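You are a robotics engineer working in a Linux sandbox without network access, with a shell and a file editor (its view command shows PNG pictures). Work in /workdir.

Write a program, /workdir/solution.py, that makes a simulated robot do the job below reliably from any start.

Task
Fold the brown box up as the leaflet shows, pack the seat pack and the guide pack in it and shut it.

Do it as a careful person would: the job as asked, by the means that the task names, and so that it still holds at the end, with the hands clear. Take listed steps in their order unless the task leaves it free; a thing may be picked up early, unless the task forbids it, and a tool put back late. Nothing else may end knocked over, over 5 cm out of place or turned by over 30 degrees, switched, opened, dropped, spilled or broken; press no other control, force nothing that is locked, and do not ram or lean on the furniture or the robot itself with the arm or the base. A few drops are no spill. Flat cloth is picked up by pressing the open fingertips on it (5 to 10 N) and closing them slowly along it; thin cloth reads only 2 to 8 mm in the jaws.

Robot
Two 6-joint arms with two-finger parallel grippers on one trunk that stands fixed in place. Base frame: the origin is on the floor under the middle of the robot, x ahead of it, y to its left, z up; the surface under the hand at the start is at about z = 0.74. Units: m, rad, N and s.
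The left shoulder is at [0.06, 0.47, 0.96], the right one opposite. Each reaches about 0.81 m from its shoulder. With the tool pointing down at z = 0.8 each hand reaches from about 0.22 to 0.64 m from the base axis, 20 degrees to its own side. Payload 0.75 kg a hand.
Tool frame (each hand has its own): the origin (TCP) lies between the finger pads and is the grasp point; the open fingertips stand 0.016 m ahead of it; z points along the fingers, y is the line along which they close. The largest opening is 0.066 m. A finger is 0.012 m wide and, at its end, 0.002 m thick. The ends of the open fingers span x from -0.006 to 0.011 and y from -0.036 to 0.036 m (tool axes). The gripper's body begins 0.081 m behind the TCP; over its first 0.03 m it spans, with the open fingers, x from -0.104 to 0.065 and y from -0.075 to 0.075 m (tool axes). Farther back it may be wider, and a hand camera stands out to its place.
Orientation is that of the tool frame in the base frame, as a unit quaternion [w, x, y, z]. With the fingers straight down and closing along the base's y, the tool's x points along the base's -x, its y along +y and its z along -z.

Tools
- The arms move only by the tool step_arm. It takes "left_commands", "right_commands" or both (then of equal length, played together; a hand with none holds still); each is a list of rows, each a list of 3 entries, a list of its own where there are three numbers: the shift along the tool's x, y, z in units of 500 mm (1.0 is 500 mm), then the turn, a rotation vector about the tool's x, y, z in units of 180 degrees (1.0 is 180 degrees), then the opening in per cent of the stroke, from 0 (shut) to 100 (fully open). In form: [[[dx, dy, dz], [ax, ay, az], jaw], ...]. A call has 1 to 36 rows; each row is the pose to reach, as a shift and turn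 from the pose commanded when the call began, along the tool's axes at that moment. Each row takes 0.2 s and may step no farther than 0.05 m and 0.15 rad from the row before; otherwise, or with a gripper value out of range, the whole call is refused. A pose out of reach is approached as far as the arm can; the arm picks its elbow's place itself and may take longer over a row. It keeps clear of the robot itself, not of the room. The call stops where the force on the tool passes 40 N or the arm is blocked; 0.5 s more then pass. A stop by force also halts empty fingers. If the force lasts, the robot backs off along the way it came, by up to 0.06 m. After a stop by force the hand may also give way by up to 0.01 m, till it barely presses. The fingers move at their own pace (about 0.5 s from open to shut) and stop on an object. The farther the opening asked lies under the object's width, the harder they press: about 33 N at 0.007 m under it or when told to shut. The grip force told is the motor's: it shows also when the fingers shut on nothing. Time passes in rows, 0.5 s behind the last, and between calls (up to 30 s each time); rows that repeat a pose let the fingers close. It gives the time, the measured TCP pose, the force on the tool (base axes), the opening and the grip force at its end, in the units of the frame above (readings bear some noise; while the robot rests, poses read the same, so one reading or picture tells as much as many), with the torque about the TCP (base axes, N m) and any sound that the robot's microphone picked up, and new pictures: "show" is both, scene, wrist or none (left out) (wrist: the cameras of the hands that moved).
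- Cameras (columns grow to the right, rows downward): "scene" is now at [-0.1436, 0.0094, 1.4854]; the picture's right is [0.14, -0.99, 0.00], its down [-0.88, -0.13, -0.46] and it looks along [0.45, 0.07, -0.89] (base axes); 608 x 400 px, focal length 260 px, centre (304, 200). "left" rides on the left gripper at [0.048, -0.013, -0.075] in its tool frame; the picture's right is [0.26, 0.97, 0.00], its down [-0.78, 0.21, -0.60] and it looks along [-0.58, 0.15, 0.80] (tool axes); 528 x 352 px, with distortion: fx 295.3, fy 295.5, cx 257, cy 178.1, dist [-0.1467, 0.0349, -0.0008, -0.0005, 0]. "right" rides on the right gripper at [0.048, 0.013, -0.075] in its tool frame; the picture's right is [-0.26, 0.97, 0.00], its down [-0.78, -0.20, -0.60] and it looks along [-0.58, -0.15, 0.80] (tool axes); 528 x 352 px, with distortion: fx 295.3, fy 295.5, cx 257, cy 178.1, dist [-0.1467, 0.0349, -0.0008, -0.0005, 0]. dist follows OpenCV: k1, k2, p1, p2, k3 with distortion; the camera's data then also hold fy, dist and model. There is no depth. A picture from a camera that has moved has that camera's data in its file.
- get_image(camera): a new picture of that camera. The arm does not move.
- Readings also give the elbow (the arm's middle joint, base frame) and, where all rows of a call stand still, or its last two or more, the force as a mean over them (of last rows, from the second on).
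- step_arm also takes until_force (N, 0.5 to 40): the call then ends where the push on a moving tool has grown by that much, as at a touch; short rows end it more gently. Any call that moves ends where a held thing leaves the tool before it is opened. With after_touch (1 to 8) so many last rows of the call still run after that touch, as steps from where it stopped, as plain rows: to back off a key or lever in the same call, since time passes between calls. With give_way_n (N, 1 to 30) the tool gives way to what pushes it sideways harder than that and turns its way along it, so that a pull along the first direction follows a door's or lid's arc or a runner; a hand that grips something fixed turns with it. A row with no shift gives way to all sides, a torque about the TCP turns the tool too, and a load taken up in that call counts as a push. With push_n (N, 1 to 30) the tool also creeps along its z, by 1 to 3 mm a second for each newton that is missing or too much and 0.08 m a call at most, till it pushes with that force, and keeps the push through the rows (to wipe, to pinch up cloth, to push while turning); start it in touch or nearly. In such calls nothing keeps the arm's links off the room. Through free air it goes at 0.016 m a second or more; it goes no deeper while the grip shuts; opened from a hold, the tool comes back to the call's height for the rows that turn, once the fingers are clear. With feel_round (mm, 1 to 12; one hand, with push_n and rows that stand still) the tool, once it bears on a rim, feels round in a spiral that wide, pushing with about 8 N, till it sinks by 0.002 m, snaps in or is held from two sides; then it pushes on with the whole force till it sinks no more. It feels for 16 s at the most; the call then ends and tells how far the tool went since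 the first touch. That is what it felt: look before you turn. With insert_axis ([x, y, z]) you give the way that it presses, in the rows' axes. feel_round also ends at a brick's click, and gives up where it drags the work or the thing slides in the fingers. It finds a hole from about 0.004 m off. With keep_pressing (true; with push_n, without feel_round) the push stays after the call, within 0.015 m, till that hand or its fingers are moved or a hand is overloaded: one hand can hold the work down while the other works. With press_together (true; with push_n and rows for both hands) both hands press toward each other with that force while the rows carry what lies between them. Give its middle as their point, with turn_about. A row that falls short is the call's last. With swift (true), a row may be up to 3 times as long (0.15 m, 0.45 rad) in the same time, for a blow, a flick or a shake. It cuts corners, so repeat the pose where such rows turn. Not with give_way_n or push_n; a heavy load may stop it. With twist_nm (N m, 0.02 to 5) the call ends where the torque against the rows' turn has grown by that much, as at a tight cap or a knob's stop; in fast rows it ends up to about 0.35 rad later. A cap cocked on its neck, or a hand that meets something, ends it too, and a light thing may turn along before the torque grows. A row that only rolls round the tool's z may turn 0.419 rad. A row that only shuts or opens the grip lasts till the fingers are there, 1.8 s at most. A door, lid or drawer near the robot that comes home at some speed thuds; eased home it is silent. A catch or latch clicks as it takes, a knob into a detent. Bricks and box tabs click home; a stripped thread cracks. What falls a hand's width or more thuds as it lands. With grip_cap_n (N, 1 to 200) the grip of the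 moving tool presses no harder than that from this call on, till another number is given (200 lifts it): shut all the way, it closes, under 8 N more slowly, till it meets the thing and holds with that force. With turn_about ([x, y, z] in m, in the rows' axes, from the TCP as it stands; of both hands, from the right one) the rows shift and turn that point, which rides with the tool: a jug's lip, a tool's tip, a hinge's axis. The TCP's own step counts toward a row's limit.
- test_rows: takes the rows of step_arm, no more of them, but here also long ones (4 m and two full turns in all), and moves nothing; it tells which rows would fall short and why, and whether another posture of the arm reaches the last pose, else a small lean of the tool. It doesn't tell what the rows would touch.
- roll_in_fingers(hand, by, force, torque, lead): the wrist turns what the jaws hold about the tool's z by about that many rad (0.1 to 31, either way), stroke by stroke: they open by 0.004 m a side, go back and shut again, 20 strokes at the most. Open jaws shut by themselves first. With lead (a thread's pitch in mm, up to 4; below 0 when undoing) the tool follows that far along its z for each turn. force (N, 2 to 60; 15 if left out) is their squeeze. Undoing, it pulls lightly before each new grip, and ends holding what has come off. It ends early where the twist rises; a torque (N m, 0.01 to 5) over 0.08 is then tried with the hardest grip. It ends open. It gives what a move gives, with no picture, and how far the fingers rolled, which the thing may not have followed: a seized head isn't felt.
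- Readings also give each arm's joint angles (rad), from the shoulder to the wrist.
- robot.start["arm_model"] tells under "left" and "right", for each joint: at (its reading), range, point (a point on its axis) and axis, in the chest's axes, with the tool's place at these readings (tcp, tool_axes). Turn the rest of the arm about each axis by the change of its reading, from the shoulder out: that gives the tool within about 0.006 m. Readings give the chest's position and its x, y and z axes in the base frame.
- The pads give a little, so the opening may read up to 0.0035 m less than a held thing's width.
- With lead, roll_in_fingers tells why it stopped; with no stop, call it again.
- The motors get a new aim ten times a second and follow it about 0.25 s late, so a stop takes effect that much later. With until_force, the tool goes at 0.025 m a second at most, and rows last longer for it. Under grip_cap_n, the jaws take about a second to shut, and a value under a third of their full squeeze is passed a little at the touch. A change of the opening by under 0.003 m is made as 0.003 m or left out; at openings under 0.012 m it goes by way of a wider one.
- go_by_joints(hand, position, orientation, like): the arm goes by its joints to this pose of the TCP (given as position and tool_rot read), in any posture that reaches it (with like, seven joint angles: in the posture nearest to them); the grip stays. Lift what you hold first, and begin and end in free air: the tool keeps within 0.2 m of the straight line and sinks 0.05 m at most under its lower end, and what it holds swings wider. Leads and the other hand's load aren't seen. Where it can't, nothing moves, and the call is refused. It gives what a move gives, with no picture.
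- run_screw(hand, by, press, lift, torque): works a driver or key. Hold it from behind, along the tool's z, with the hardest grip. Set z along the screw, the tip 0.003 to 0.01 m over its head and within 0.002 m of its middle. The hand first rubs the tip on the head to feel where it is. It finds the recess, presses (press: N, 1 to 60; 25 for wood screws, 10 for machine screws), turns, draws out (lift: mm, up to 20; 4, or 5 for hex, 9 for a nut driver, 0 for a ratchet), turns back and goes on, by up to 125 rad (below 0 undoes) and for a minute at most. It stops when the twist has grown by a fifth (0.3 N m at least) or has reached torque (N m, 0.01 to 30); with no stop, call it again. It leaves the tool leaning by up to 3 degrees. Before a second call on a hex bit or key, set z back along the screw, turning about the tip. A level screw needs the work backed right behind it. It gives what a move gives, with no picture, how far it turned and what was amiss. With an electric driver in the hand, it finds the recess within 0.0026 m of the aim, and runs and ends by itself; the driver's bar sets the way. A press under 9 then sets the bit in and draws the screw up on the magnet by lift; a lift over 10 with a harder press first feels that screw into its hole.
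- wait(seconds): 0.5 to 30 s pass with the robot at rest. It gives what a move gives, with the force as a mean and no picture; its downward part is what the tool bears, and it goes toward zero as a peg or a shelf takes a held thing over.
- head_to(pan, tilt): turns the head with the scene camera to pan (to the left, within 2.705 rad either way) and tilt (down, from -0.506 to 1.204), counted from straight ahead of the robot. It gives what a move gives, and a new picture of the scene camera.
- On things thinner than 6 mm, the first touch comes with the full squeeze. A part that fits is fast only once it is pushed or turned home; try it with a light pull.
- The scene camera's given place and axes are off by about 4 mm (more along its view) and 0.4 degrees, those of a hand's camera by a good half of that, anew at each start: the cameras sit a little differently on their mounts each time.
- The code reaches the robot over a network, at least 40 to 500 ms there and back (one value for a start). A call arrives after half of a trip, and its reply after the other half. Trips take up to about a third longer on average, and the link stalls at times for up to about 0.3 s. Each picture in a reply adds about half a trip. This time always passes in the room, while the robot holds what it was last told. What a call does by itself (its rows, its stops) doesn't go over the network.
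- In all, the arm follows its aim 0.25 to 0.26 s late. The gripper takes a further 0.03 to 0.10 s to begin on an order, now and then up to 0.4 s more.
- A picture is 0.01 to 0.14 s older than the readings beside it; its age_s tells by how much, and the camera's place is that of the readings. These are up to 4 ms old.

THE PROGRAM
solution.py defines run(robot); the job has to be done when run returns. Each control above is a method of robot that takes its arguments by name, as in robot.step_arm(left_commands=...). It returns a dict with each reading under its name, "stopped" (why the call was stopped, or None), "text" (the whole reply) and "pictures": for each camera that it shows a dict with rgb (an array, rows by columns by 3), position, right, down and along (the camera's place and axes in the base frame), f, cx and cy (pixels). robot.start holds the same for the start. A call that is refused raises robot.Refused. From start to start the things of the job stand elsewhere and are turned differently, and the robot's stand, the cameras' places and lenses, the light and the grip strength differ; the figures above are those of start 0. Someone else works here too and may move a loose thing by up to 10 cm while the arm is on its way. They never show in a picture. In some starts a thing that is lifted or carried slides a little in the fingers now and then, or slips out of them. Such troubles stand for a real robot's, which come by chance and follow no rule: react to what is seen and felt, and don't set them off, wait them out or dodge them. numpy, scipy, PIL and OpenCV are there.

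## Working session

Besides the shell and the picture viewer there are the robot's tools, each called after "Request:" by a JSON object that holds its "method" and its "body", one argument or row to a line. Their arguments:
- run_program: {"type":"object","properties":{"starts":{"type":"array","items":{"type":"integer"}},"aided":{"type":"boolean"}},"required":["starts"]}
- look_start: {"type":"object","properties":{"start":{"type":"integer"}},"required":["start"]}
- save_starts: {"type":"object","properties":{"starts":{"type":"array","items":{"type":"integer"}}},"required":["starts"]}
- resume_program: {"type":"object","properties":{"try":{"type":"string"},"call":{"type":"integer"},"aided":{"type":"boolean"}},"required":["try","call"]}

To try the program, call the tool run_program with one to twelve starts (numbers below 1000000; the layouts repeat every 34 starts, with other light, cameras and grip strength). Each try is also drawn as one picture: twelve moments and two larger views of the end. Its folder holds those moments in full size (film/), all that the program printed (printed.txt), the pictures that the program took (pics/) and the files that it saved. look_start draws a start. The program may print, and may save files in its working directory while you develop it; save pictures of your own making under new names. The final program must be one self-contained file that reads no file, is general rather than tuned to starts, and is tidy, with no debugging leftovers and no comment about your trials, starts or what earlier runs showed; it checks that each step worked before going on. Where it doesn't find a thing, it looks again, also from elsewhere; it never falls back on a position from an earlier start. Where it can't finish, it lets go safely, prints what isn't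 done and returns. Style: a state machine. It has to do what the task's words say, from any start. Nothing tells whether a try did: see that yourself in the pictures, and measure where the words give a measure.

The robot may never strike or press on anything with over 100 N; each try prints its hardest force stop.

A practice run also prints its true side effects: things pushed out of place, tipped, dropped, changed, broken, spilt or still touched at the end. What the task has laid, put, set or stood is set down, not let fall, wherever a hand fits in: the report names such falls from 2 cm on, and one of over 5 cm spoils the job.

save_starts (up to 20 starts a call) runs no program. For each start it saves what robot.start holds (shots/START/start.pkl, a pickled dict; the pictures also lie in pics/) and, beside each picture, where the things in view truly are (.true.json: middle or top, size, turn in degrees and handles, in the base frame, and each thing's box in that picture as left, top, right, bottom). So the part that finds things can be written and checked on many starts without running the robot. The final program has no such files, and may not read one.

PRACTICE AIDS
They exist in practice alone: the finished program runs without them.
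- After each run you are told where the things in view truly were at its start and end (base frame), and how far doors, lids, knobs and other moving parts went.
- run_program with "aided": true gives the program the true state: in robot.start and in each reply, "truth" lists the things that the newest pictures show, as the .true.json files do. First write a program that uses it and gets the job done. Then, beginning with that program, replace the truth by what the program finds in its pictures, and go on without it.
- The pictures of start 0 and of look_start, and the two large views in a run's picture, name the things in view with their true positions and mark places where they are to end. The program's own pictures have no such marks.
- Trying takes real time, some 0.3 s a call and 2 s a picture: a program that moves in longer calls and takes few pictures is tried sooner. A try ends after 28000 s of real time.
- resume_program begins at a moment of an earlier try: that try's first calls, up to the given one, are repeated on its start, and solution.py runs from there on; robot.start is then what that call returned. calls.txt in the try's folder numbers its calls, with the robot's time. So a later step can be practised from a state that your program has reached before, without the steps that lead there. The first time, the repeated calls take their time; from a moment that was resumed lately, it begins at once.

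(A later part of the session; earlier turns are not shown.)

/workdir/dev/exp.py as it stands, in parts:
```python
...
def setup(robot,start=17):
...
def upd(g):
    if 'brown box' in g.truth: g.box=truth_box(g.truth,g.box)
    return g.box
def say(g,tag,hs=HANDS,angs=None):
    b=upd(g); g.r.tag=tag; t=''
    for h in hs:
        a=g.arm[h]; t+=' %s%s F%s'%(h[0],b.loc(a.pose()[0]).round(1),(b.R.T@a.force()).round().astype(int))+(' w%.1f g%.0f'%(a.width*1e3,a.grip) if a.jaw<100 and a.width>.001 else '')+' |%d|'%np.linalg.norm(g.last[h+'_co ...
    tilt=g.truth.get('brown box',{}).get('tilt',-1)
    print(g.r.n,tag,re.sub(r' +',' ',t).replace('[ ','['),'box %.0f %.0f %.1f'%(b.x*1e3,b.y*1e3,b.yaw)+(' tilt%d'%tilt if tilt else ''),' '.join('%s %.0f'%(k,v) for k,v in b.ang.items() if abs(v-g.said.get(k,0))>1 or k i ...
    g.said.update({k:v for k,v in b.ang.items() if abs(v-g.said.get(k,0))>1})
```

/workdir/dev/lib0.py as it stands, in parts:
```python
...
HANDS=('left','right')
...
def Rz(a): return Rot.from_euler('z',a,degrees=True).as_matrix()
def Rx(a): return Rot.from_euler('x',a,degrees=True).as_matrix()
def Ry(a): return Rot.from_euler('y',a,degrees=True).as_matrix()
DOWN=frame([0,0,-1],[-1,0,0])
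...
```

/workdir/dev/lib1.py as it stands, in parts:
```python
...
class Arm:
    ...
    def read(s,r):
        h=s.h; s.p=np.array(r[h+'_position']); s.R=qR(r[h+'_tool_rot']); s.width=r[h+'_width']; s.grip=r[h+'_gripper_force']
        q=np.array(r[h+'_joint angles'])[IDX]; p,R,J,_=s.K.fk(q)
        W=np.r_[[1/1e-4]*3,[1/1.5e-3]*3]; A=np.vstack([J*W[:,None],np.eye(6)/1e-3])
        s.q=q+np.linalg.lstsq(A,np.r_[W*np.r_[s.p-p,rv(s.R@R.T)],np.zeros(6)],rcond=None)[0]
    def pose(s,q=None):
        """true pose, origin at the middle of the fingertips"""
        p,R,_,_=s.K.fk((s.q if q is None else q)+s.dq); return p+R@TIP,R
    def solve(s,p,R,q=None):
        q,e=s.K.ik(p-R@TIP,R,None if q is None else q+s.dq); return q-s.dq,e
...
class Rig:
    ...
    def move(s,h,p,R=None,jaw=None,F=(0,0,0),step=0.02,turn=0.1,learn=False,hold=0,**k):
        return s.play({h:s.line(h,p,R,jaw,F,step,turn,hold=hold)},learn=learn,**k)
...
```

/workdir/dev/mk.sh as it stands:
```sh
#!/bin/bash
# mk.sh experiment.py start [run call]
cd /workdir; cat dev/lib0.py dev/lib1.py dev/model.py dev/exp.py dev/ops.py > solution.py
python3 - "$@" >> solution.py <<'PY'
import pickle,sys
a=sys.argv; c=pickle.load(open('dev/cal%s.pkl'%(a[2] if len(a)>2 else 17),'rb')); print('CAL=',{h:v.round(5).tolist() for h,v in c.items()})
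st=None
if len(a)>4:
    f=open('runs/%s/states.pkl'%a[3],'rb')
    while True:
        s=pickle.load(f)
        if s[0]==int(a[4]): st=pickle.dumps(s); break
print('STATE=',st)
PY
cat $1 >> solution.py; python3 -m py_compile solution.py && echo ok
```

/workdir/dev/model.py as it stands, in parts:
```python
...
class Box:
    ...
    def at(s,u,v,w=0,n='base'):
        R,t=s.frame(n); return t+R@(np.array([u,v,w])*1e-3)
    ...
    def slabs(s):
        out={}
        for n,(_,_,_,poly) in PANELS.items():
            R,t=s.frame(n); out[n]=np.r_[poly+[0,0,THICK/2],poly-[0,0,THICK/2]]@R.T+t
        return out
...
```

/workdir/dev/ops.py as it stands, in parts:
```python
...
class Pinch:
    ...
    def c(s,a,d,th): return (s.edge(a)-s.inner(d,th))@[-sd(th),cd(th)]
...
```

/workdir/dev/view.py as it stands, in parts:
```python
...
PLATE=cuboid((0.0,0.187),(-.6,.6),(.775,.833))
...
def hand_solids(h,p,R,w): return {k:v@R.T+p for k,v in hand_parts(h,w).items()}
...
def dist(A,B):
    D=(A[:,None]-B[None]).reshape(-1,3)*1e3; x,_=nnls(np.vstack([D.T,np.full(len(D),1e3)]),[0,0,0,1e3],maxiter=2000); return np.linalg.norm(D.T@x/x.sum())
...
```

```bash
cd /workdir; cat dev/dry.py dev/view.py; cat dev/x/e12.py dev/x/e14.py; ls runs | tail -20; ls runs/043_start17 runs/043_start17/*
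```

```text
"""dry.py [RUN CALL]: kinematic dry run of solution.py"""
import sys,os,pickle,traceback,io; sys.path.insert(0,'/workdir/dev')
a=sys.argv[1:]; os.makedirs('/tmp/dry',exist_ok=True); os.chdir('/tmp/dry')
G={}; exec(compile(open('/workdir/solution.py').read(),'/workdir/solution.py','exec'),G); G['quiet']=lambda:None
globals().update({k:v for k,v in G.items() if k in('np','Kin','qR','Rq','ex','rv','IDX','HANDS')})
def loadlog(d):
    out=[]
    with open(d+'/log.pkl','rb') as f:
        while True:
            try: out.append(pickle.load(f))
            except EOFError: return out
L=loadlog('/workdir/runs/'+a[0]); S=[]
f=open('/workdir/runs/%s/states.pkl'%a[0],'rb')
try:
    while True: S.append(pickle.load(f)[0])
except EOFError: pass
k=int(a[1])-(S[-1]-(len(L)-1)); st=dict(L[0][2])
for e in L[1:k+1]: st.update({x:v for x,v in e[2].items() if x!='truth' or v})
from scipy.optimize import nnls
PLATE=G['cuboid']((0.0,0.187),(-.6,.6),(.775,.833))
def dist(A,B):
    D=(A[:,None]-B[None]).reshape(-1,3)*1e3; x,_=nnls(np.vstack([D.T,np.full(len(D),1e3)]),[0,0,0,1e3],maxiter=2000); return float(np.linalg.norm(D.T@x/x.sum()))
class Fake:
    class Refused(Exception): pass
    def __init__(s):
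        s.gap={}; s.start=st; s.K={h:Kin(st,h) for h in HANDS}; s.q={h:np.array(st[h+'_joint angles'])[IDX] for h in HANDS}; s.w={h:st[h+'_width'] for h in HANDS}; s.cmd={h:s.K[h].fk(s.q[h])[:2] for h in HANDS}; s.t=0; s.lo={h:np.full(6,9.) for h in HANDS}; s.hi={h:np.full(6,-9.) for h in HANDS}; s.q5={h:9 for h in HANDS}
        if G.get('STATE'):
            for h in HANDS: s.cmd[h]=pickle.loads(G['STATE'])[1][h]['cmd']
    def rep(s):
        r=dict(st); r['stopped']=None; r['text']=''; r['time_s']=s.t; r['pictures']={c:None for c in('scene','left','right')}
        for h in HANDS:
            q=s.q[h]+G['Arm'](st,h).band(s.q[h])[0]; p,R,_,_=s.K[h].fk(q); r[h+'_position']=p; r[h+'_tool_rot']=Rq(R); r[h+'_joint angles']=np.insert(q,2,0); r[h+'_width']=s.w[h]
        return r
    def check(s,Q):
        H={}
        for h in HANDS:
            p,R,_,P=s.K[h].fk(Q[h]+G['CAL'][h][:6]); p=p+R@G['TIP']; H[h]={k:v@R.T+p for k,v in G['hand_parts'](h,s.w[h]).items()}
        def note(k,d):
            if d<s.gap.get(k,(15,))[0]: s.gap[k]=(round(d,1),round(s.t))
        def near(a,b): return (np.maximum(a.min(0)-b.max(0),b.min(0)-a.max(0))<.015).all()
        for h in HANDS:
            for k,a in H[h].items():
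                if k[0]!='f': note(h[0]+'.'+k+'/table',(a[:,2].min()-.74)*1e3)
                for n,b in [('plate',PLATE)]+(list(H['right'].items()) if h=='left' else []):
                    if near(a,b): note(h[0]+'.'+k+'/'+n,dist(a,b))
    def step_arm(s,**k):
        T={h:[] for h in HANDS}
        for h in HANDS:
            if h+'_commands' in k:
                p0,R0=s.cmd[h]
                for d,w,j in k[h+'_commands']:
                    s.cmd[h]=(p0+R0@np.array(d)*.5,R0@ex(np.array(w)*np.pi)); q,e=s.K[h].ik(*s.cmd[h],s.q[h])
                    if abs(q-s.q[h]).max()>.6: print('JUMP',h,(q-s.q[h]).round(2))
                    T[h].append(q); s.q[h]=q; s.w[h]=j*.00066; s.lo[h]=np.minimum(s.lo[h],q); s.hi[h]=np.maximum(s.hi[h],q); s.q5[h]=min(s.q5[h],abs(q[4]))
                n=len(k[h+'_commands'])
        for i in range(0,n):
            s.check({h:(T[h][i] if T[h] else s.q[h]) for h in HANDS})
        s.t+=n*.2+.7; return s.rep()
    def go_by_joints(s,hand,position,orientation,like=None):
        s.cmd[hand]=(np.array(position),qR(orientation)); s.q[hand]=s.K[hand].ik(*s.cmd[hand],np.array(like)[IDX])[0]; s.t+=3; return s.rep()
    def get_image(s,camera): return s.rep()
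    def wait(s,seconds): s.t+=seconds; return s.rep()
F=Fake()
if '-v' not in a: G['say']=lambda g,tag,*x,**k:None
G['DRY']=True
def upd(g):
    if g.box is None or not hasattr(g,'dry'):
        g.dry=1; g.box=G['truth_box']({t['name'].replace('brown box ',''):t for t in st['truth']},g.box)
    return g.box
G['upd']=upd
try: G['run'](F)
except Exception: print(''.join(traceback.format_exc().splitlines(True)[-12:]))
print('time %.0f'%F.t,'gaps',{k:(float(a),b) for k,(a,b) in F.gap.items()})
for h in HANDS: print(h,'lo',F.lo[h].round(2),'hi',F.hi[h].round(2),'min|q5| %.2f'%F.q5[h])
exec(open('/workdir/dev/vis0.py').read()); exec(open('/workdir/dev/lib1.py').read()); exec(open('/workdir/dev/model.py').read())
from scipy.spatial import ConvexHull
from scipy.optimize import nnls
PLATE=cuboid((0.0,0.187),(-.6,.6),(.775,.833))
def draw(solids,target,az,el,size=0.3,px=450):
    a,e=np.radians([az,el]); d=-np.array([np.cos(a)*np.cos(e),np.sin(a)*np.cos(e),np.sin(e)]); r=np.array([-np.sin(a),np.cos(a),0]); V=np.array([r,np.cross(d,r),d]); k=px/size
    im=np.full((px,px,3),255,np.uint8); Z=np.full((px,px),9.,np.float32); ID=np.zeros((px,px),np.int32); Y,X=np.mgrid[:px,:px]
    for si,(pts,col) in enumerate(solids):
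        Q=(pts-target)@V.T; H=ConvexHull(Q)
        for tri,eq in zip(H.simplices,H.equations):
            if eq[2]>-1e-4: continue
            m=np.zeros((px,px),np.uint8); cv2.fillConvexPoly(m,np.round((Q[tri,:2]*k+px/2)*16).astype(np.int32),1,shift=4); m=m>0
            z=np.clip(-(eq[3]+eq[0]*(X[m]-px/2)/k+eq[1]*(Y[m]-px/2)/k)/eq[2],Q[tri,2].min(),Q[tri,2].max()); ok=z<Z[m]; yy,xx=Y[m][ok],X[m][ok]
            Z[yy,xx]=z[ok]; ID[yy,xx]=si+1; im[yy,xx]=np.clip(np.array(col)*(0.55+0.45*abs(eq[:3]@unit([.3,.5,.8]))),0,255)
    im[(ID!=np.roll(ID,1,0))|(ID!=np.roll(ID,1,1))]=0
    return im
def hand_solids(h,p,R,w): return {k:v@R.T+p for k,v in hand_parts(h,w).items()}
def scene(box,hands,plate=True):
    S=[(cuboid((.22,.7),(-.6,.4),(.735,.74)),(150,200,170))]+([(PLATE,(120,120,130))] if plate else [])
    S+=[(v,(235,190,130) if k[:4] not in('fear','bear','wing','flap') else (240,160,110)) for k,v in box.slabs().items()]
    for h,(p,R,w) in hands.items(): S+=[(v,(110,140,255) if h=='left' else (255,110,130)) for v in hand_solids(h,p,R,w).values()]
    return S
def dist(A,B):
    D=(A[:,None]-B[None]).reshape(-1,3)*1e3; x,_=nnls(np.vstack([D.T,np.full(len(D),1e3)]),[0,0,0,1e3],maxiter=2000); return np.linalg.norm(D.T@x/x.sum())
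def gaps(box,hands,lim=8):
    H={h:hand_solids(h,*v) for h,v in hands.items()}; out=[]; O={**box.slabs(),'plate':PLATE}
    def near(a,b): return (np.maximum(a.min(0)-b.max(0),b.min(0)-a.max(0))<lim*1e-3).all()
    for h in H:
        for k,a in H[h].items():
            if a[:,2].min()<TABLE+lim*1e-3: out.append((h[0]+'.'+k,'table',(a[:,2].min()-TABLE)*1e3))
            for n,b in list(O.items())+([('R.'+n,b) for n,b in H['right'].items()] if h=='left' and 'right' in H else []):
                if near(a,b) and dist(a,b)<lim: out.append((h[0]+'.'+k,n,dist(a,b)))
    return ' '.join('%s/%s:%.1f'%o for o in out)
def states(d,cal):
    L=loadlog(d); arms={h:Arm(L[0][2] if 'arm_model' in L[0][2] else pickle.load(open('/workdir/shots/17/start.pkl','rb')),h) for h in HANDS}; box=None
    for h in HANDS: arms[h].dq=cal[h][:6]
    for i,(name,k,r,tag) in enumerate(L):
        if 'left_position' not in r: continue
        for a in arms.values(): a.read(r)
        T={t['name'].replace('brown box ',''):t for t in r['truth']}
        if 'brown box' in T: box=truth_box(T,box)
        yield i,tag,box,{h:(*a.pose(),a.width) for h,a in arms.items()}
def sheet(items,views,out='/tmp/a.png',cols=4,px=450):
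    ims=[]
    for tag,box,hands in items:
        for tg,az,el,size in views:
            im=draw(scene(box,hands,abs((az+box.yaw)%360-180)>60 or el>60),box.at(*tg),az+box.yaw,el,size,px); cv2.putText(im,tag,(4,14),0,.45,(200,0,0)); ims.append(im)
    ims+=[ims[0]*0]*(-len(ims)%cols)
    Image.fromarray(np.vstack([np.hstack(ims[i:i+cols]) for i in range(0,len(ims),cols)])).save(out)
def run(robot):
    g=setup(robot); h='right'; A=g.arm[h]
    hold(g,h,0,0,tilt=10,N=10,look=True); drag(g,h,.415,-.11,0); say(g,'drag',[h]); lift(g,h); g.look('scene')
    for panel in ('side+','side-'): fold(g,h,panel,-20,43,-1,0,74,141,30,verbose=True)
    g.travel(h,np.array([.36,-.25,.92]),DOWN,show='both')
def run(robot):
    g=setup(robot); g.look('scene'); h,o='right','left'
    drag(g,h,.39,-.19,0,N=14); lift(g,h); g.look('scene'); g.travel(h,np.array([.36,-.3,.88]),DOWN)
    hold(g,o,0,148,tilt=30,N=12); say(g,'held',[o])
    for n in ('fear+','fear-','bear+','bear-'): ear(g,h,n,verbose=True); g.look('scene')
    lift(g,o); g.travel('left',np.array([.36,.25,.92]),DOWN,show='both')
024_start17
025_start17
026_start17
027_start17
028_start17
029_start17
030_start17
031_start17
032_start17
033_start17
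034_start17
035_start17
036_start17
037_start17
038_start17
039_start17
040_start17
041_start17
042_start17
043_start17
runs/043_start17/calls.txt
runs/043_start17/film.png
runs/043_start17/log.pkl
runs/043_start17/out.txt
runs/043_start17/printed.txt
runs/043_start17/solution.py
runs/043_start17/states.pkl

runs/043_start17:
calls.txt
film
film.png
log.pkl
out.txt
pics
printed.txt
solution.py
states.pkl

runs/043_start17/film:
00_489s.png
01_489s.png
02_489s.png
03_516s.png
04_516s.png
05_516s.png
06_516s.png
07_516s.png
08_516s.png
09_528s.png
10_528s.png
11_528s.png

runs/043_start17/pics:
202_right.json
202_right.png
```

View /workdir/start0/pics/000_scene.png

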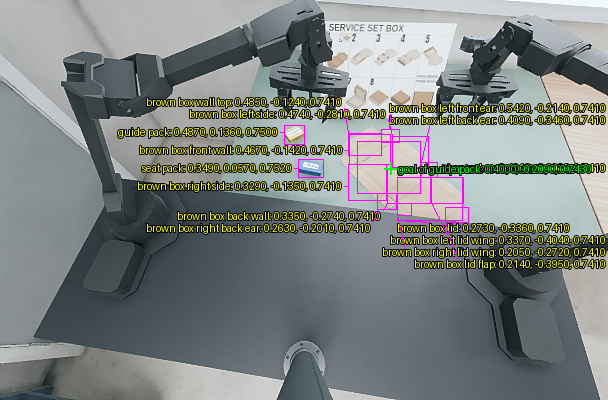

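```bash
cd /workdir; for r in 038 039 040 041 042; do echo == $r; sed -n '/^def run(/,$p' runs/${r}_start17/solution.py | cut -c1-260; cut -c1-200 runs/${r}_start17/out.txt | tail -14; done
```

```text
== 038
def run(robot):
    g=setup(robot); h,o='left','right'; A=g.arm[h]; T=('front','top','inner')
    p,R=g.arm[o].pose(); g.move(o,p,R); g.move(o,p+[0,-.02,.045],R); g.move(o,p+[0,-.12,.1],R,show='scene'); say(g,'holder off',[h],T)
    p,R=A.pose()
    for cap,F in ((15,-5),(15,-10),(15,-15),(15,-20),(30,-15),(30,-22)):
        g.move(h,p,R,0,F=Z*F,hold=3,grip_cap_n=cap); say(g,'cap %d F %d'%(cap,F),[h],T); print('    ',{k:v for k,v in g.last.items() if not k.startswith(('left','right','chest','head','truth','text','pict','time'))})
    g.move(h,*A.pose(),0); letgo(g,h,70); say(g,' off',[h],T)
153 holder off  l[1.1 67.1 25.5] F[0 -1 -5] w8.3 g29 |21| box 388 -52 1.1 front 90 top 66 inner 114 side+ 88 fear+ 90 bear+ 87 side- 88 fear- 90 bear- 88
154 cap 15 F -5  l[1.1 67.3 25.6] F[-1 1 -2] w8.6 g15 |2| box 388 -52 1.1 front 90 top 66 inner 114
     {'stopped': None}
155 cap 15 F -10  l[1.1 66.9 26.1] F[-1 1 -6] w8.5 g15 |12| box 388 -52 1.1 tilt1 front 90 top 66 inner 114
     {'stopped': None}
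156 cap 15 F -15  l[1.2 67.3 25.4] F[-1 1 -11] w8.5 g15 |14| box 388 -51 0.9 tilt2 front 90 top 66 inner 114
     {'stopped': None}
157 cap 15 F -20  l[1.8 67.6 24.5] F[-1 2 -14] w8.3 g15 |22| box 388 -51 1.3 tilt3 front 90 top 66 inner 114
     {'stopped': None}
158 cap 30 F -15  l[1.5 67.2 24.9] F[-1 1 -10] w8.2 g29 |18| box 388 -51 1.1 tilt2 front 90 top 65 inner 114
     {'stopped': None}
159 cap 30 F -22  l[1.5 67.1 24.7] F[-1 2 -15] w8.2 g29 |23| box 388 -51 1.1 tilt2 front 90 top 65 inner 115
     {'stopped': None}
161  off  l[2.9 70.9 75.3] F[0 1 7] w46.1 g0 |8| box 386 -51 1.3 front 52 top 37 inner 68 side+ 86 fear+ 88 side- 83
== 039
def run(robot):
    g=setup(robot); h,o='left','right'; A=g.arm[h]; T=('front','top','inner')
    roll(g,h,o,5)
    g.travel('left',np.array([.36,.25,.92]),DOWN,show='both'); say(g,'end')
   want [56.5 30.7] 147  roll 90 88 15  l[0.4 55.7 35.2] F[-1 0 -5] w37.4 g1 |16| box 388 -49 1.5 front 88 top 79 inner 13 side+ 87 fear+ 96 bear+ 87 side- 87 fear- 87 bear- 88
   want [57.8 23.4] 148  roll 90 95 30  l[0.3 55.5 29.3] F[-1 1 -2] w33.9 g1 |20| box 388 -49 1.5 front 90 top 95 inner 12 side+ 90 fear+ 94 side- 90
   want [60.6 17.1] 149  roll 90 93 55  l[0. 58.3 26.6] F[0 1 0] w25.9 g8 |26| box 388 -50 1.1 front 90 top 98 inner 26
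   want [62.7 15.2] 150  roll 90 78 82  l[0.4 62.3 24.2] F[1 -1 -5] w18.4 g6 |20| box 389 -54 0.7 front 91 top 98 inner 48 fear+ 92
   want [64.8 13.8] 151  roll 90 70 100  l[0.4 64.6 23.6] F[2 -3 -6] w15.0 g14 |22| box 389 -54 0.7 tilt1 front 88 top 97 inner 60 fear+ 90
   want [65.9 13.2] 152  roll 90 68 107  l[0.5 64.5 23.5] F[2 -2 -3] w14.6 g29 |20| box 389 -54 0.9 tilt3 front 88 top 97 inner 61
   want [67.  12.7] 153  roll 90 67 113  l[0.7 64.8 23.9] F[2 -3 -3] w14.6 g29 |18| box 390 -54 1.0 tilt8 front 88 top 97 inner 61
154  shut  l[0.6 64.9 22.8] F[0 -1 -13] w15.0 g16 |14| box 392 -51 1.5 front 88 top 97 inner 61
155  off  l[-1.1 66.5 59.7] F[-1 2 2] w46.1 g0 |20| box 390 -41 1.9 front 52 top 56 inner 33 side+ 86 fear+ 88 side- 83
156 end  l[-21.2 294.3 179.2] F[-2 2 3] w46.1 g0 |15| r[-6.4 -142.6 106. ] F[-1 0 -1] |8| box 390 -41 1.9 
== 040
def run(robot):
    g=setup(robot); h,o='left','right'; A=g.arm[h]; T=('front','top','inner')
    roll(g,h,o,3)
    g.travel('left',np.array([.36,.25,.92]),DOWN,show='both'); say(g,'end')
   want [63.3 56.4] [-1.  2.] 145  roll 90 35 12  l[-0.4 63.8 55.3] F[1 -6 -6] w42.9 g0 |17| box 389 -49 1.1 front 92 top 26 inner 12 side+ 84 fear+ 111 bear+ 87 side- 80 fear- 87 bear- 88
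   want [54.9 41.2] [1. 2.] 148  roll 90 60 13  l[-0.1 54.9 42.9] F[1 -4 -4] w46.7 g2 |17| box 389 -50 1.3 front 92 top 49 inner 14 fear+ 110
   want [54.5 29.2] [-2.  4.] 152  roll 90 88 15  l[-0.7 55.3 27.6] F[-1 1 -1] w42.7 g0 |21| box 388 -49 1.3 front 91 top 89 inner 13 side+ 90 fear+ 96 side- 90
   want [56.  20.7] [-1.  3.] 154  roll 90 95 30  l[-0. 53.7 22.3] F[-1 1 -2] w37.0 g0 |22| box 388 -47 1.1 front 91 top 98 inner 18 fear+ 94 side- 92
left left left    want [59.6 13.5] [ 3. -7.] 160  roll 90 93 55  l[0.5 59.5 19.1] F[1 -1 -8] w26.7 g3 |25| box 389 -51 1.3 front 88 top 97 inner 42 fear+ 90 side- 90
   want [62.1 11.5] [  7. -18.] 163  roll 90 78 82  l[1.2 63.4 18.2] F[2 -3 -11] w19.4 g6 |23| box 390 -52 1.1 front 88 top 98 inner 56
   want [64.5 11.2] [  8. -18.] 165  roll 90 70 100  l[1.2 63.6 17.2] F[0 0 -6] w17.0 g24 |24| box 389 -51 1.3 front 88 top 97 inner 61
   want [65.8 11.1] [  8. -18.] 166  roll 90 68 107  l[0.9 63.3 17.7] F[0 0 -6] w17.0 g24 |21| box 388 -50 0.7 tilt1 front 88 top 97 inner 61
   want [67.  11.1] [  8. -18.] 167  roll 90 67 113  l[1.2 63.2 17.9] F[1 0 -7] w17.0 g24 |21| box 388 -50 0.9 tilt2 front 88 top 97 inner 62
168  shut  l[0.8 63.9 18.3] F[1 -3 -20] w17.0 g15 |17| box 391 -47 1.5 front 88 top 96 inner 62
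169  off  l[0.8 57.9 27.6] F[-1 2 3] w46.7 g2 |8| box 389 -34 1.7 tilt9 front 73 top 71 inner 41 back 2 lid 2 side+ 87 fear+ 88 side- 87
170 end  l[2.6 67.5 33. ] F[0 -1 -5] w46.9 g2 |11| r[32.4 -349.9 176.8] F[0 0 -2] |0| box 358 208 -0.1 tilt30 front 57 top 68 side- 83
== 041
def run(robot):
    g=setup(robot); h,o='left','right'; A=g.arm[h]; T=('front','top','inner')
    g.look('left'); peek(g,o,(0,-175,150),(0,20,0),(0,1,1))
    p,R=A.pose(); R=upd(g).R@Rx(8)@DOWN
    for up in (0,2,4,6):
        g.move(h,p+Z*up*1e-3,R,0,hold=3,grip_cap_n=200); say(g,'lean in, up %d'%up,[h],T)
    g.look('right')
170 lean in, up 0  l[0.3 64.1 18.7] F[0 1 -4] w17.0 g24 |31| box 392 -53 0.7 tilt6 front 88 top 96 inner 63 back 6 side+ 90 fear+ 90 bear+ 87 side- 90 fear- 87 bear- 88
171 lean in, up 2  l[0.9 64.1 18.8] F[0 1 0] w17.0 g24 |10| box 392 -53 0.9 tilt6 front 88 top 95 inner 63
172 lean in, up 4  l[0.5 64.1 19.4] F[-1 2 -5] w17.3 g25 |20| box 390 -51 1.1 tilt5 front 88 top 95 inner 64 back 5
173 lean in, up 6  l[0.8 64.3 19.6] F[-1 2 -2] w17.3 g25 |2| box 390 -50 1.1 tilt5 front 88 top 95 inner 64
== 042
def run(robot):
    g=setup(robot); h,o='left','right'; A=g.arm[h]; T=('front','top','inner')
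    p,R=A.pose(); b=upd(g); off=np.zeros(3); z=b.loc(p)[2]; g.move(h,p,R,0,hold=2,grip_cap_n=200); say(g,'relax',[h],T)
    for ln in (3,6,9,12,16,20,25):
        w=A.width*1e3+2; p=b.at(0,73.1-w/2*cd(ln),z+w/2*sd(ln)); R=b.R@Rx(-ln)@DOWN
        g.track(h,[(p,R,0,-Z*1)]*3,off,gain=.4,lim=.006); say(g,'lean %d'%ln,[h],T)
    p,R=A.pose(); g.move(h,p,b.R@DOWN,0,hold=2); say(g,'upright',[h],T)
    letgo(g,h,100); say(g,'off',[h],T)
167 relax  l[1. 63.3 17.6] F[1 0 0] w17.0 g24 |8| box 391 -54 0.8 tilt2 front 88 top 96 inner 62 side+ 90 fear+ 90 bear+ 87 side- 90 fear- 87 bear- 88
168 lean 3  l[0.9 63.4 17.3] F[1 -2 -9] w17.0 g23 |25| box 390 -51 1.1 tilt5 front 88 top 96 inner 62 back 4
169 lean 6  l[0.9 63.6 25.3] F[2 -3 -8] w16.8 g24 |28| box 389 -51 0.9 front 88 top 96 inner 62 back -1
170 lean 9  l[0.8 63.4 17.9] F[3 -4 -10] w16.8 g23 |26| box 389 -51 0.6 tilt3 front 88 top 96 inner 63
171 lean 12  l[0.9 63.3 18.2] F[2 -1 -5] w16.6 g23 |24| box 388 -52 0.8 tilt6 front 88 top 96 inner 63
172 lean 16  l[0.8 64. 17.8] F[1 -1 -2] w16.6 g23 |23| box 388 -52 0.6 tilt10 front 88 top 95 inner 64
173 lean 20  l[1.6 63.7 18.1] F[3 -3 -5] w16.6 g23 |24| box 388 -52 1.0 tilt13 front 88 top 95 inner 64
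174 lean 25  l[1. 64.2 17.9] F[2 0 -3] w16.6 g23 |22| box 387 -52 0.6 tilt18 front 88 top 95 inner 64
175 upright  l[1.1 63.5 17.7] F[-1 2 2] w16.5 g22 |26| box 390 -50 1.1 tilt7 front 88 top 94 inner 65 back 4 lid 3
176 off  l[0.8 75.9 89.5] F[0 0 2] |9| box 390 -64 0.9 front 52 top 57 inner 36 back 0 lid 0 side+ 86 side- 83
```

```bash
cd /workdir; cat > dev/x/e17.py <<'E'
def run(robot):
    g=setup(robot); h,o='left','right'; A=g.arm[h]; T=('front','top','inner'); b=upd(g)
    p,R=A.pose(A.goal)
    g.move(h,p,R,0,F=-Z*12,hold=2)
    for cap in (12,10,8,7,6):
        g.move(h,p-Z*.003,R,0,F=-Z*12,hold=4,grip_cap_n=cap); say(g,'cap %d'%cap,[h],T)
    for cap in (8,10,12):
        g.move(h,p-Z*.008,R,0,F=-Z*12,hold=4,grip_cap_n=cap); say(g,'cap %d'%cap,[h],T)
E
dev/mk.sh dev/x/e17.py 17 038_start17 154
```

```text
ok
```

Request:
{"method": "resume_program", "body": {
  "try": "038_start17",
  "call": 154,
  "aided": true
}}

```text
start 17: the program ran to its end; ended at 510 s after 9 calls; force stops 0; side effects: set box front is still touched; set box inner is still touched; picture: runs/044_start17/film.png
truly, at the start (base frame, m): brown box middle [0.388, 0.015, 0.741], turned 175.0 degrees; seat pack middle [0.349, 0.347, 0.752], turned 72.0 degrees; brown box inside top [0.388, 0.013, 0.743], turned 175.0 degrees; guide pack middle [0.453, 0.274, 0.75], turned -45.0 degrees; brown box right side middle [0.285, 0.024, 0.741], turned to 0.0 degrees (shut 90.0, open 0.0); brown box right back ear middle [0.277, -0.068, 0.741], turned to 0.0 degrees (shut 90.0, open 0.0); brown box back wall middle [0.38, -0.078, 0.741], turned to -0.0 degrees (shut 90.0, open 0.0); brown box right front ear middle [0.293, 0.119, 0.741], turned to -0.0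 degrees (shut 90.0, open 0.0); brown box right lid wing middle [0.279, -0.16, 0.741], turned to 0.0 degrees (shut 90.0, open 0.0); brown box front wall middle [0.396, 0.108, 0.741], turned to -0.0 degrees (shut 90.0, open 0.0); brown box lid middle [0.372, -0.166, 0.741], turned to 0.0 degrees (shut 90.0, open 0.0); brown box inner wall middle [0.4, 0.157, 0.741], turned to 0.0 degrees (shut 90.0, open 0.0); brown box wall top middle [0.398, 0.133, 0.741], turned to -0.0 degrees (shut 90.0, open 0.0); brown box left side middle [0.491, 0.006, 0.741], turned to 0.0 degrees (shut 90.0, open 0.0); brown box left back ear middle [0.482, -0.086, 0.741], turned to 0.0 degrees (shut 90.0, open 0.0); brown box left front ear middle [0.498, 0.101, 0.741], turned to -0.0 degrees (shut 90.0, open 0.0)
truly, at the end (base frame, m): brown box middle [0.388, -0.051, 0.742], turned -179.0 degrees; seat pack middle [0.349, 0.347, 0.752], turned 72.0 degrees; brown box inside top [0.388, -0.052, 0.744], turned -179.0 degrees; guide pack middle [0.453, 0.274, 0.75], turned -45.0 degrees; brown box wall top middle [0.386, 0.018, 0.786], turned to 65.5 degrees (shut 90.0, open 0.0); brown box inner wall middle [0.386, 0.015, 0.766], turned to 114.3 degrees (shut 90.0, open 0.0); brown box front wall middle [0.386, 0.021, 0.763], turned to 90.2 degrees (shut 90.0, open 0.0); brown box left side middle [0.47, -0.049, 0.764], turned to 87.9 degrees (shut 90.0, open 0.0); brown box right side middle [0.306, -0.052, 0.764], turned to 87.9 degrees (shut 90.0, open 0.0); brown box lid middle [0.391, -0.232, 0.743], turned to 0.1 degrees (shut 90.0, open 0.0); brown box back wall middle [0.39, -0.144, 0.743], turned to -0.7 degrees (shut 90.0, open 0.0); brown box right back ear middle [0.331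, -0.121, 0.765], turned to 88.4 degrees (shut 90.0, open 0.0); brown box left back ear middle [0.447, -0.119, 0.765], turned to 87.1 degrees (shut 90.0, open 0.0); brown box right lid wing middle [0.298, -0.237, 0.743], turned to 0.1 degrees (shut 90.0, open 0.0); brown box left lid wing middle [0.485, -0.233, 0.743], turned to 0.2 degrees (shut 90.0, open 0.0); brown box lid flap middle [0.393, -0.315, 0.742], turned to -0.3 degrees (shut 90.0, open 0.0)
truly, parts that move: brown box right side turns from 90 (shut) to 0 (open) degrees: 0 at the start, 0 to 87.9 on the way, 87.9 at the end; brown box right back ear turns from 90 (shut) to 0 (open) degrees: 0 at the start, 0 to 88.4 on the way, 88.4 at the end; brown box back wall turns from 90 (shut) to 0 (open) degrees: -0 at the start, -0.7 to 0.1 on the way, -0.7 at the end; brown box right front ear turns from 90 (shut) to 0 (open) degrees: -0 at the start, -0 to -0 on the way, -0 at the end; brown box right lid wing turns from 90 (shut) to 0 (open) degrees: 0 at the start, 0 to 0.1 on the way, 0.1 at the end; brown box front wall turns from 90 (shut) to 0 (open) degrees: -0 at the start, -0 to 90.2 on the way, 90.2 at the end; brown box lid turns from 90 (shut) to 0 (open) degrees: 0 at the start, 0 to 0.1 on the way, 0.1 at the end; brown box inner wall turns from 90 (shut) to 0 (open) degrees: 0 at the start, 0 to 114.3 on the way, 114.3 at the end
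```

```bash
cd /workdir; cat $(ls -dt runs/*/ | head -1)out.txt
```

```text
156 cap 12  l[1.3 67.4 25.3] F[0 0 -10] w8.6 g12 |16| box 388 -52 0.9 front 90 top 66 inner 114 side+ 88 fear+ 90 bear+ 87 side- 88 fear- 90 bear- 88
157 cap 10  l[1.3 67.2 25.6] F[0 0 -10] w8.6 g12 |15| box 388 -52 0.9 tilt1 front 90 top 66 inner 114
158 cap 8  l[1.2 67.2 25.3] F[0 0 -11] w8.6 g9 |17| box 388 -52 0.9 tilt1 front 90 top 66 inner 114
159 cap 7  l[1.2 67.2 25.9] F[0 0 -11] w8.6 g9 |16| box 388 -52 0.9 tilt1 front 90 top 66 inner 114
160 cap 6  l[1.4 67.3 23.2] F[0 0 -11] w9.0 g7 |14| box 388 -51 1.1 tilt2 front 90 top 66 inner 114
161 cap 8  l[1.1 67. 18.4] F[0 0 -9] w9.0 g6 |10| box 388 -51 1.1 tilt1 front 90 top 66 inner 114
162 cap 10  l[1. 67. 18.3] F[0 0 -10] w8.8 g8 |15| box 388 -51 1.1 tilt1 front 90 top 66 inner 114
163 cap 12  l[1. 66.9 18.3] F[0 0 -10] w8.6 g11 |15| box 388 -51 1.1 tilt1 front 90 top 66 inner 114
```

```bash
cd /workdir; cat > /tmp/s1.py <<'E'
exec(open('/workdir/dev/view.py').read())
import itertools
st=pickle.load(open('/workdir/shots/17/start.pkl','rb')); A={h:Arm(st,h) for h in HANDS}
res=[]
for yc in (-.05,-.02):
  b=Box(.38,yc,0,{'front':90,'top':66,'inner':114,'side+':88,'side-':88,'fear+':90,'fear-':90,'bear+':88,'bear-':88}); S=b.slabs()
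  for uF in (0,15,30):
    pF=b.at(uF,67.3,26); RF=b.R@DOWN; q,e=A['left'].solve(pF,RF)
    if e>1e-3 or q[1]>1.15: print('F no',yc,uF,q.round(2)); continue
    HF=hand_solids('left',pF,RF,.008)
    for uB,az,ln,ro in itertools.product((-60,-45),(-20,0,20,40),(40,48),(-90,-45,0,45,90,135,180)):
        R=b.R@Rz(-az)@Rx(ln)@Rz(ro)@DOWN; p=b.at(uB,70,48); q,e=A['right'].solve(p,R)
        if e>1e-3 or q[1]>1.12 or abs(q[5])>2.9: continue
        H=hand_solids('right',p,R,0)
        d=min(dist(a,c) for a in H.values() for c in HF.values() if (np.maximum(a.min(0)-c.max(0),c.min(0)-a.max(0))<.05).all())
        low=min(a[:,2].min() for k,a in H.items() if k[0]!='f')-.74
        res.append((round(d),yc,uF,uB,az,ln,ro,round(low*1e3),q.round(2)))
res.sort(key=lambda r:-r[0])
for r in [r for r in res if abs(r[-1][4])>.33 and r[7]>50][:25]: print(r)
E
python3 /tmp/s1.py
```

```text
(9, -0.05, 30, -60, 0, 48, 180, 59, array([ 0.91,  0.64,  1.81, -1.52, -0.48, -0.54]))
(9, -0.02, 30, -60, 0, 48, 180, 59, array([0.95, 0.69, 1.7 , 1.54, 0.45, 2.73]))
(6, -0.05, 30, -60, 0, 40, 180, 76, array([ 0.94,  0.62,  1.74, -1.99, -0.43, -0.05]))
(6, -0.02, 30, -60, 0, 40, 180, 76, array([ 0.98,  0.68,  1.62, -2.11, -0.43,  0.11]))
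(2, -0.05, 0, -60, 0, 48, 180, 59, array([ 0.91,  0.64,  1.81, -1.52, -0.48, -0.54]))
(2, -0.05, 15, -60, 0, 48, 180, 59, array([ 0.91,  0.64,  1.81, -1.52, -0.48, -0.54]))
(2, -0.05, 15, -45, 0, 48, 180, 59, array([0.88, 0.66, 1.77, 1.56, 0.49, 2.65]))
(2, -0.05, 30, -45, 0, 48, 180, 59, array([0.88, 0.66, 1.77, 1.56, 0.49, 2.65]))
(2, -0.02, 0, -60, 0, 48, 180, 59, array([0.95, 0.69, 1.7 , 1.54, 0.45, 2.73]))
(2, -0.02, 15, -60, 0, 48, 180, 59, array([0.95, 0.69, 1.7 , 1.54, 0.45, 2.73]))
(2, -0.02, 15, -45, 0, 48, 180, 59, array([0.92, 0.71, 1.66, 1.47, 0.47, 2.78]))
(2, -0.02, 30, -45, 0, 48, 180, 59, array([0.92, 0.71, 1.66, 1.47, 0.47, 2.78]))
(0, -0.05, 0, -60, -20, 40, -90, 61, array([0.86, 0.72, 1.55, 0.97, 0.75, 1.38]))
(0, -0.05, 0, -60, -20, 40, -45, 70, array([0.86, 0.72, 1.54, 0.96, 0.75, 0.6 ]))
(0, -0.05, 0, -60, -20, 40, 0, 76, array([ 0.86,  0.72,  1.53,  0.96,  0.76, -0.17]))
(0, -0.05, 0, -60, -20, 40, 45, 79, array([ 0.86,  0.72,  1.53,  0.95,  0.76, -0.95]))
(0, -0.05, 0, -60, -20, 40, 90, 74, array([ 0.87,  0.72,  1.54,  0.96,  0.75, -1.74]))
(0, -0.05, 0, -60, -20, 40, 135, 74, array([ 0.87,  0.71,  1.55,  0.96,  0.75, -2.53]))
(0, -0.05, 0, -60, -20, 48, -45, 51, array([0.82, 0.74, 1.59, 1.21, 0.79, 0.36]))
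(0, -0.05, 0, -60, -20, 48, 0, 59, array([ 0.82,  0.74,  1.58,  1.2 ,  0.79, -0.42]))
(0, -0.05, 0, -60, -20, 48, 45, 62, array([ 0.82,  0.74,  1.58,  1.2 ,  0.79, -1.2 ]))
(0, -0.05, 0, -60, -20, 48, 90, 60, array([ 0.83,  0.73,  1.59,  1.2 ,  0.79, -1.99]))
(0, -0.05, 0, -60, -20, 48, 135, 60, array([ 0.83,  0.73,  1.6 ,  1.21,  0.78, -2.78]))
(0, -0.05, 0, -60, -20, 48, 180, 59, array([0.82, 0.73, 1.61, 1.22, 0.78, 2.7 ]))
(0, -0.05, 0, -60, 0, 40, -90, 61, array([0.93, 0.63, 1.74, 1.16, 0.43, 1.5 ]))
```

```bash
cd /workdir; cat > /tmp/s1.py <<'E'
exec(open('/workdir/dev/view.py').read())
import itertools
st=pickle.load(open('/workdir/shots/17/start.pkl','rb')); A={h:Arm(st,h) for h in HANDS}
res=[]
for yc in (-.05,):
  b=Box(.38,yc,0,{'front':90,'top':66,'inner':114,'side+':88,'side-':88,'fear+':90,'fear-':90,'bear+':88,'bear-':88}); S=b.slabs()
  for uF,psi,rF in itertools.product((-30,-15,0),(15,30),(0,180)):
    pF=b.at(uF,67.3,26); RF=b.R@Ry(-psi)@Rz(rF)@DOWN; q,e=A['left'].solve(pF,RF)
    if e>1e-3 or q[1]>1.15: print('F no',yc,uF,q.round(2)); continue
    HF=hand_solids('left',pF,RF,.008); print(uF,psi,rF,q.round(2),min(dist(a,PLATE) for a in HF.values()).round())
    for uB,az,ln,ro in itertools.product((45,60),(-20,0,20),(25,35,45),(-90,-45,0,45,90)):
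        R=b.R@Rz(-az)@Rx(ln)@Rz(ro)@DOWN; p=b.at(uB,69,48); q,e=A['right'].solve(p,R)
        if e>1e-3 or q[1]>1.12 or abs(q[5])>2.9: continue
        H=hand_solids('right',p,R,0)
        d=min([50]+[dist(a,c) for a in H.values() for c in HF.values() if (np.maximum(a.min(0)-c.max(0),c.min(0)-a.max(0))<.05).all()])
        low=min(a[:,2].min() for k,a in H.items() if k[0]!='f')-.74
        res.append((round(d),yc,uF,psi,rF,uB,az,ln,ro,round(low*1e3),q.round(2)))
res.sort(key=lambda r:-r[0])
for key in ((-30,30,0),(-15,30,0),(0,30,0),(-30,15,0),(-15,15,0),(-15,15,180)):
  for r in [r for r in res if abs(r[-1][4])>.33 and r[9]>50 and r[2:5]==key][:4]: print(r)
E
python3 /tmp/s1.py
```

```text
-30 15 0 [ 1.09  0.78  1.33 -0.29  0.93  1.25] 81.0
-30 15 180 [ 1.1   0.77  1.35 -0.29  0.92 -1.88] 31.0
-30 30 0 [ 1.18  0.76  1.46 -0.67  0.83  1.62] 60.0
-30 30 180 [ 1.19  0.76  1.47 -0.68  0.83 -1.5 ] 0.0
-15 15 0 [ 1.06  0.8   1.29 -0.28  0.94  1.22] 95.0
-15 15 180 [ 1.07  0.8   1.3  -0.29  0.94 -1.91] 46.0
-15 30 0 [ 1.16  0.77  1.43 -0.67  0.83  1.59] 75.0
-15 30 180 [ 1.17  0.77  1.44 -0.67  0.83 -1.54] 12.0
0 15 0 [ 1.04  0.83  1.24 -0.27  0.96  1.18] 110.0
0 15 180 [ 1.05  0.82  1.26 -0.28  0.95 -1.94] 60.0
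0 30 0 [ 1.13  0.79  1.39 -0.66  0.83  1.55] 90.0
0 30 180 [ 1.14  0.79  1.41 -0.66  0.83 -1.57] 25.0
(40, -0.05, -30, 30, 0, 60, -20, 35, -90, 74, array([0.72, 0.99, 0.96, 0.66, 1.06, 1.64]))
(37, -0.05, -30, 30, 0, 60, -20, 45, -45, 58, array([0.67, 1.  , 1.02, 0.89, 1.04, 0.66]))
(36, -0.05, -30, 30, 0, 45, -20, 35, -90, 74, array([0.74, 0.94, 1.05, 0.68, 1.01, 1.62]))
(33, -0.05, -30, 30, 0, 60, -20, 45, 90, 65, array([ 0.68,  0.99,  1.03,  0.89,  1.03, -1.69]))
(36, -0.05, -15, 30, 0, 60, -20, 35, -90, 74, array([0.72, 0.99, 0.96, 0.66, 1.06, 1.64]))
(25, -0.05, -15, 30, 0, 45, -20, 35, -90, 74, array([0.74, 0.94, 1.05, 0.68, 1.01, 1.62]))
(25, -0.05, -15, 30, 0, 60, -20, 45, -45, 58, array([0.67, 1.  , 1.02, 0.89, 1.04, 0.66]))
(19, -0.05, -15, 30, 0, 60, -20, 45, 90, 65, array([ 0.68,  0.99,  1.03,  0.89,  1.03, -1.69]))
(25, -0.05, 0, 30, 0, 60, -20, 35, -90, 74, array([0.72, 0.99, 0.96, 0.66, 1.06, 1.64]))
(16, -0.05, 0, 30, 0, 60, -20, 45, -45, 58, array([0.67, 1.  , 1.02, 0.89, 1.04, 0.66]))
(12, -0.05, 0, 30, 0, 60, -20, 25, -90, 100, array([0.77, 1.02, 0.83, 0.44, 1.14, 1.84]))
(11, -0.05, 0, 30, 0, 45, -20, 35, -90, 74, array([0.74, 0.94, 1.05, 0.68, 1.01, 1.62]))
(15, -0.05, -30, 15, 0, 60, -20, 35, -90, 74, array([0.72, 0.99, 0.96, 0.66, 1.06, 1.64]))
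(7, -0.05, -30, 15, 0, 60, 0, 35, -90, 74, array([0.76, 0.85, 1.24, 0.68, 0.72, 1.89]))
(4, -0.05, -30, 15, 0, 60, -20, 25, -90, 100, array([0.77, 1.02, 0.83, 0.44, 1.14, 1.84]))
(4, -0.05, -30, 15, 0, 60, -20, 45, -45, 58, array([0.67, 1.  , 1.02, 0.89, 1.04, 0.66]))
(1, -0.05, -15, 15, 0, 60, -20, 45, -45, 58, array([0.67, 1.  , 1.02, 0.89, 1.04, 0.66]))
(0, -0.05, -15, 15, 0, 45, -20, 25, -90, 100, array([0.79, 0.96, 0.94, 0.45, 1.09, 1.83]))
(0, -0.05, -15, 15, 0, 45, -20, 25, -45, 105, array([0.79, 0.97, 0.92, 0.44, 1.1 , 1.05]))
(0, -0.05, -15, 15, 0, 45, -20, 25, 0, 106, array([0.79, 0.98, 0.9 , 0.44, 1.11, 0.27]))
(36, -0.05, -15, 15, 180, 60, -20, 45, -45, 58, array([0.67, 1.  , 1.02, 0.89, 1.04, 0.66]))
(35, -0.05, -15, 15, 180, 60, -20, 45, 0, 65, array([ 0.67,  1.  ,  1.01,  0.89,  1.04, -0.12]))
(30, -0.05, -15, 15, 180, 60, -20, 35, 0, 86, array([0.72, 1.  , 0.92, 0.66, 1.07, 0.09]))
(29, -0.05, -15, 15, 180, 60, -20, 45, 45, 69, array([ 0.67,  1.  ,  1.01,  0.89,  1.04, -0.9 ]))
```

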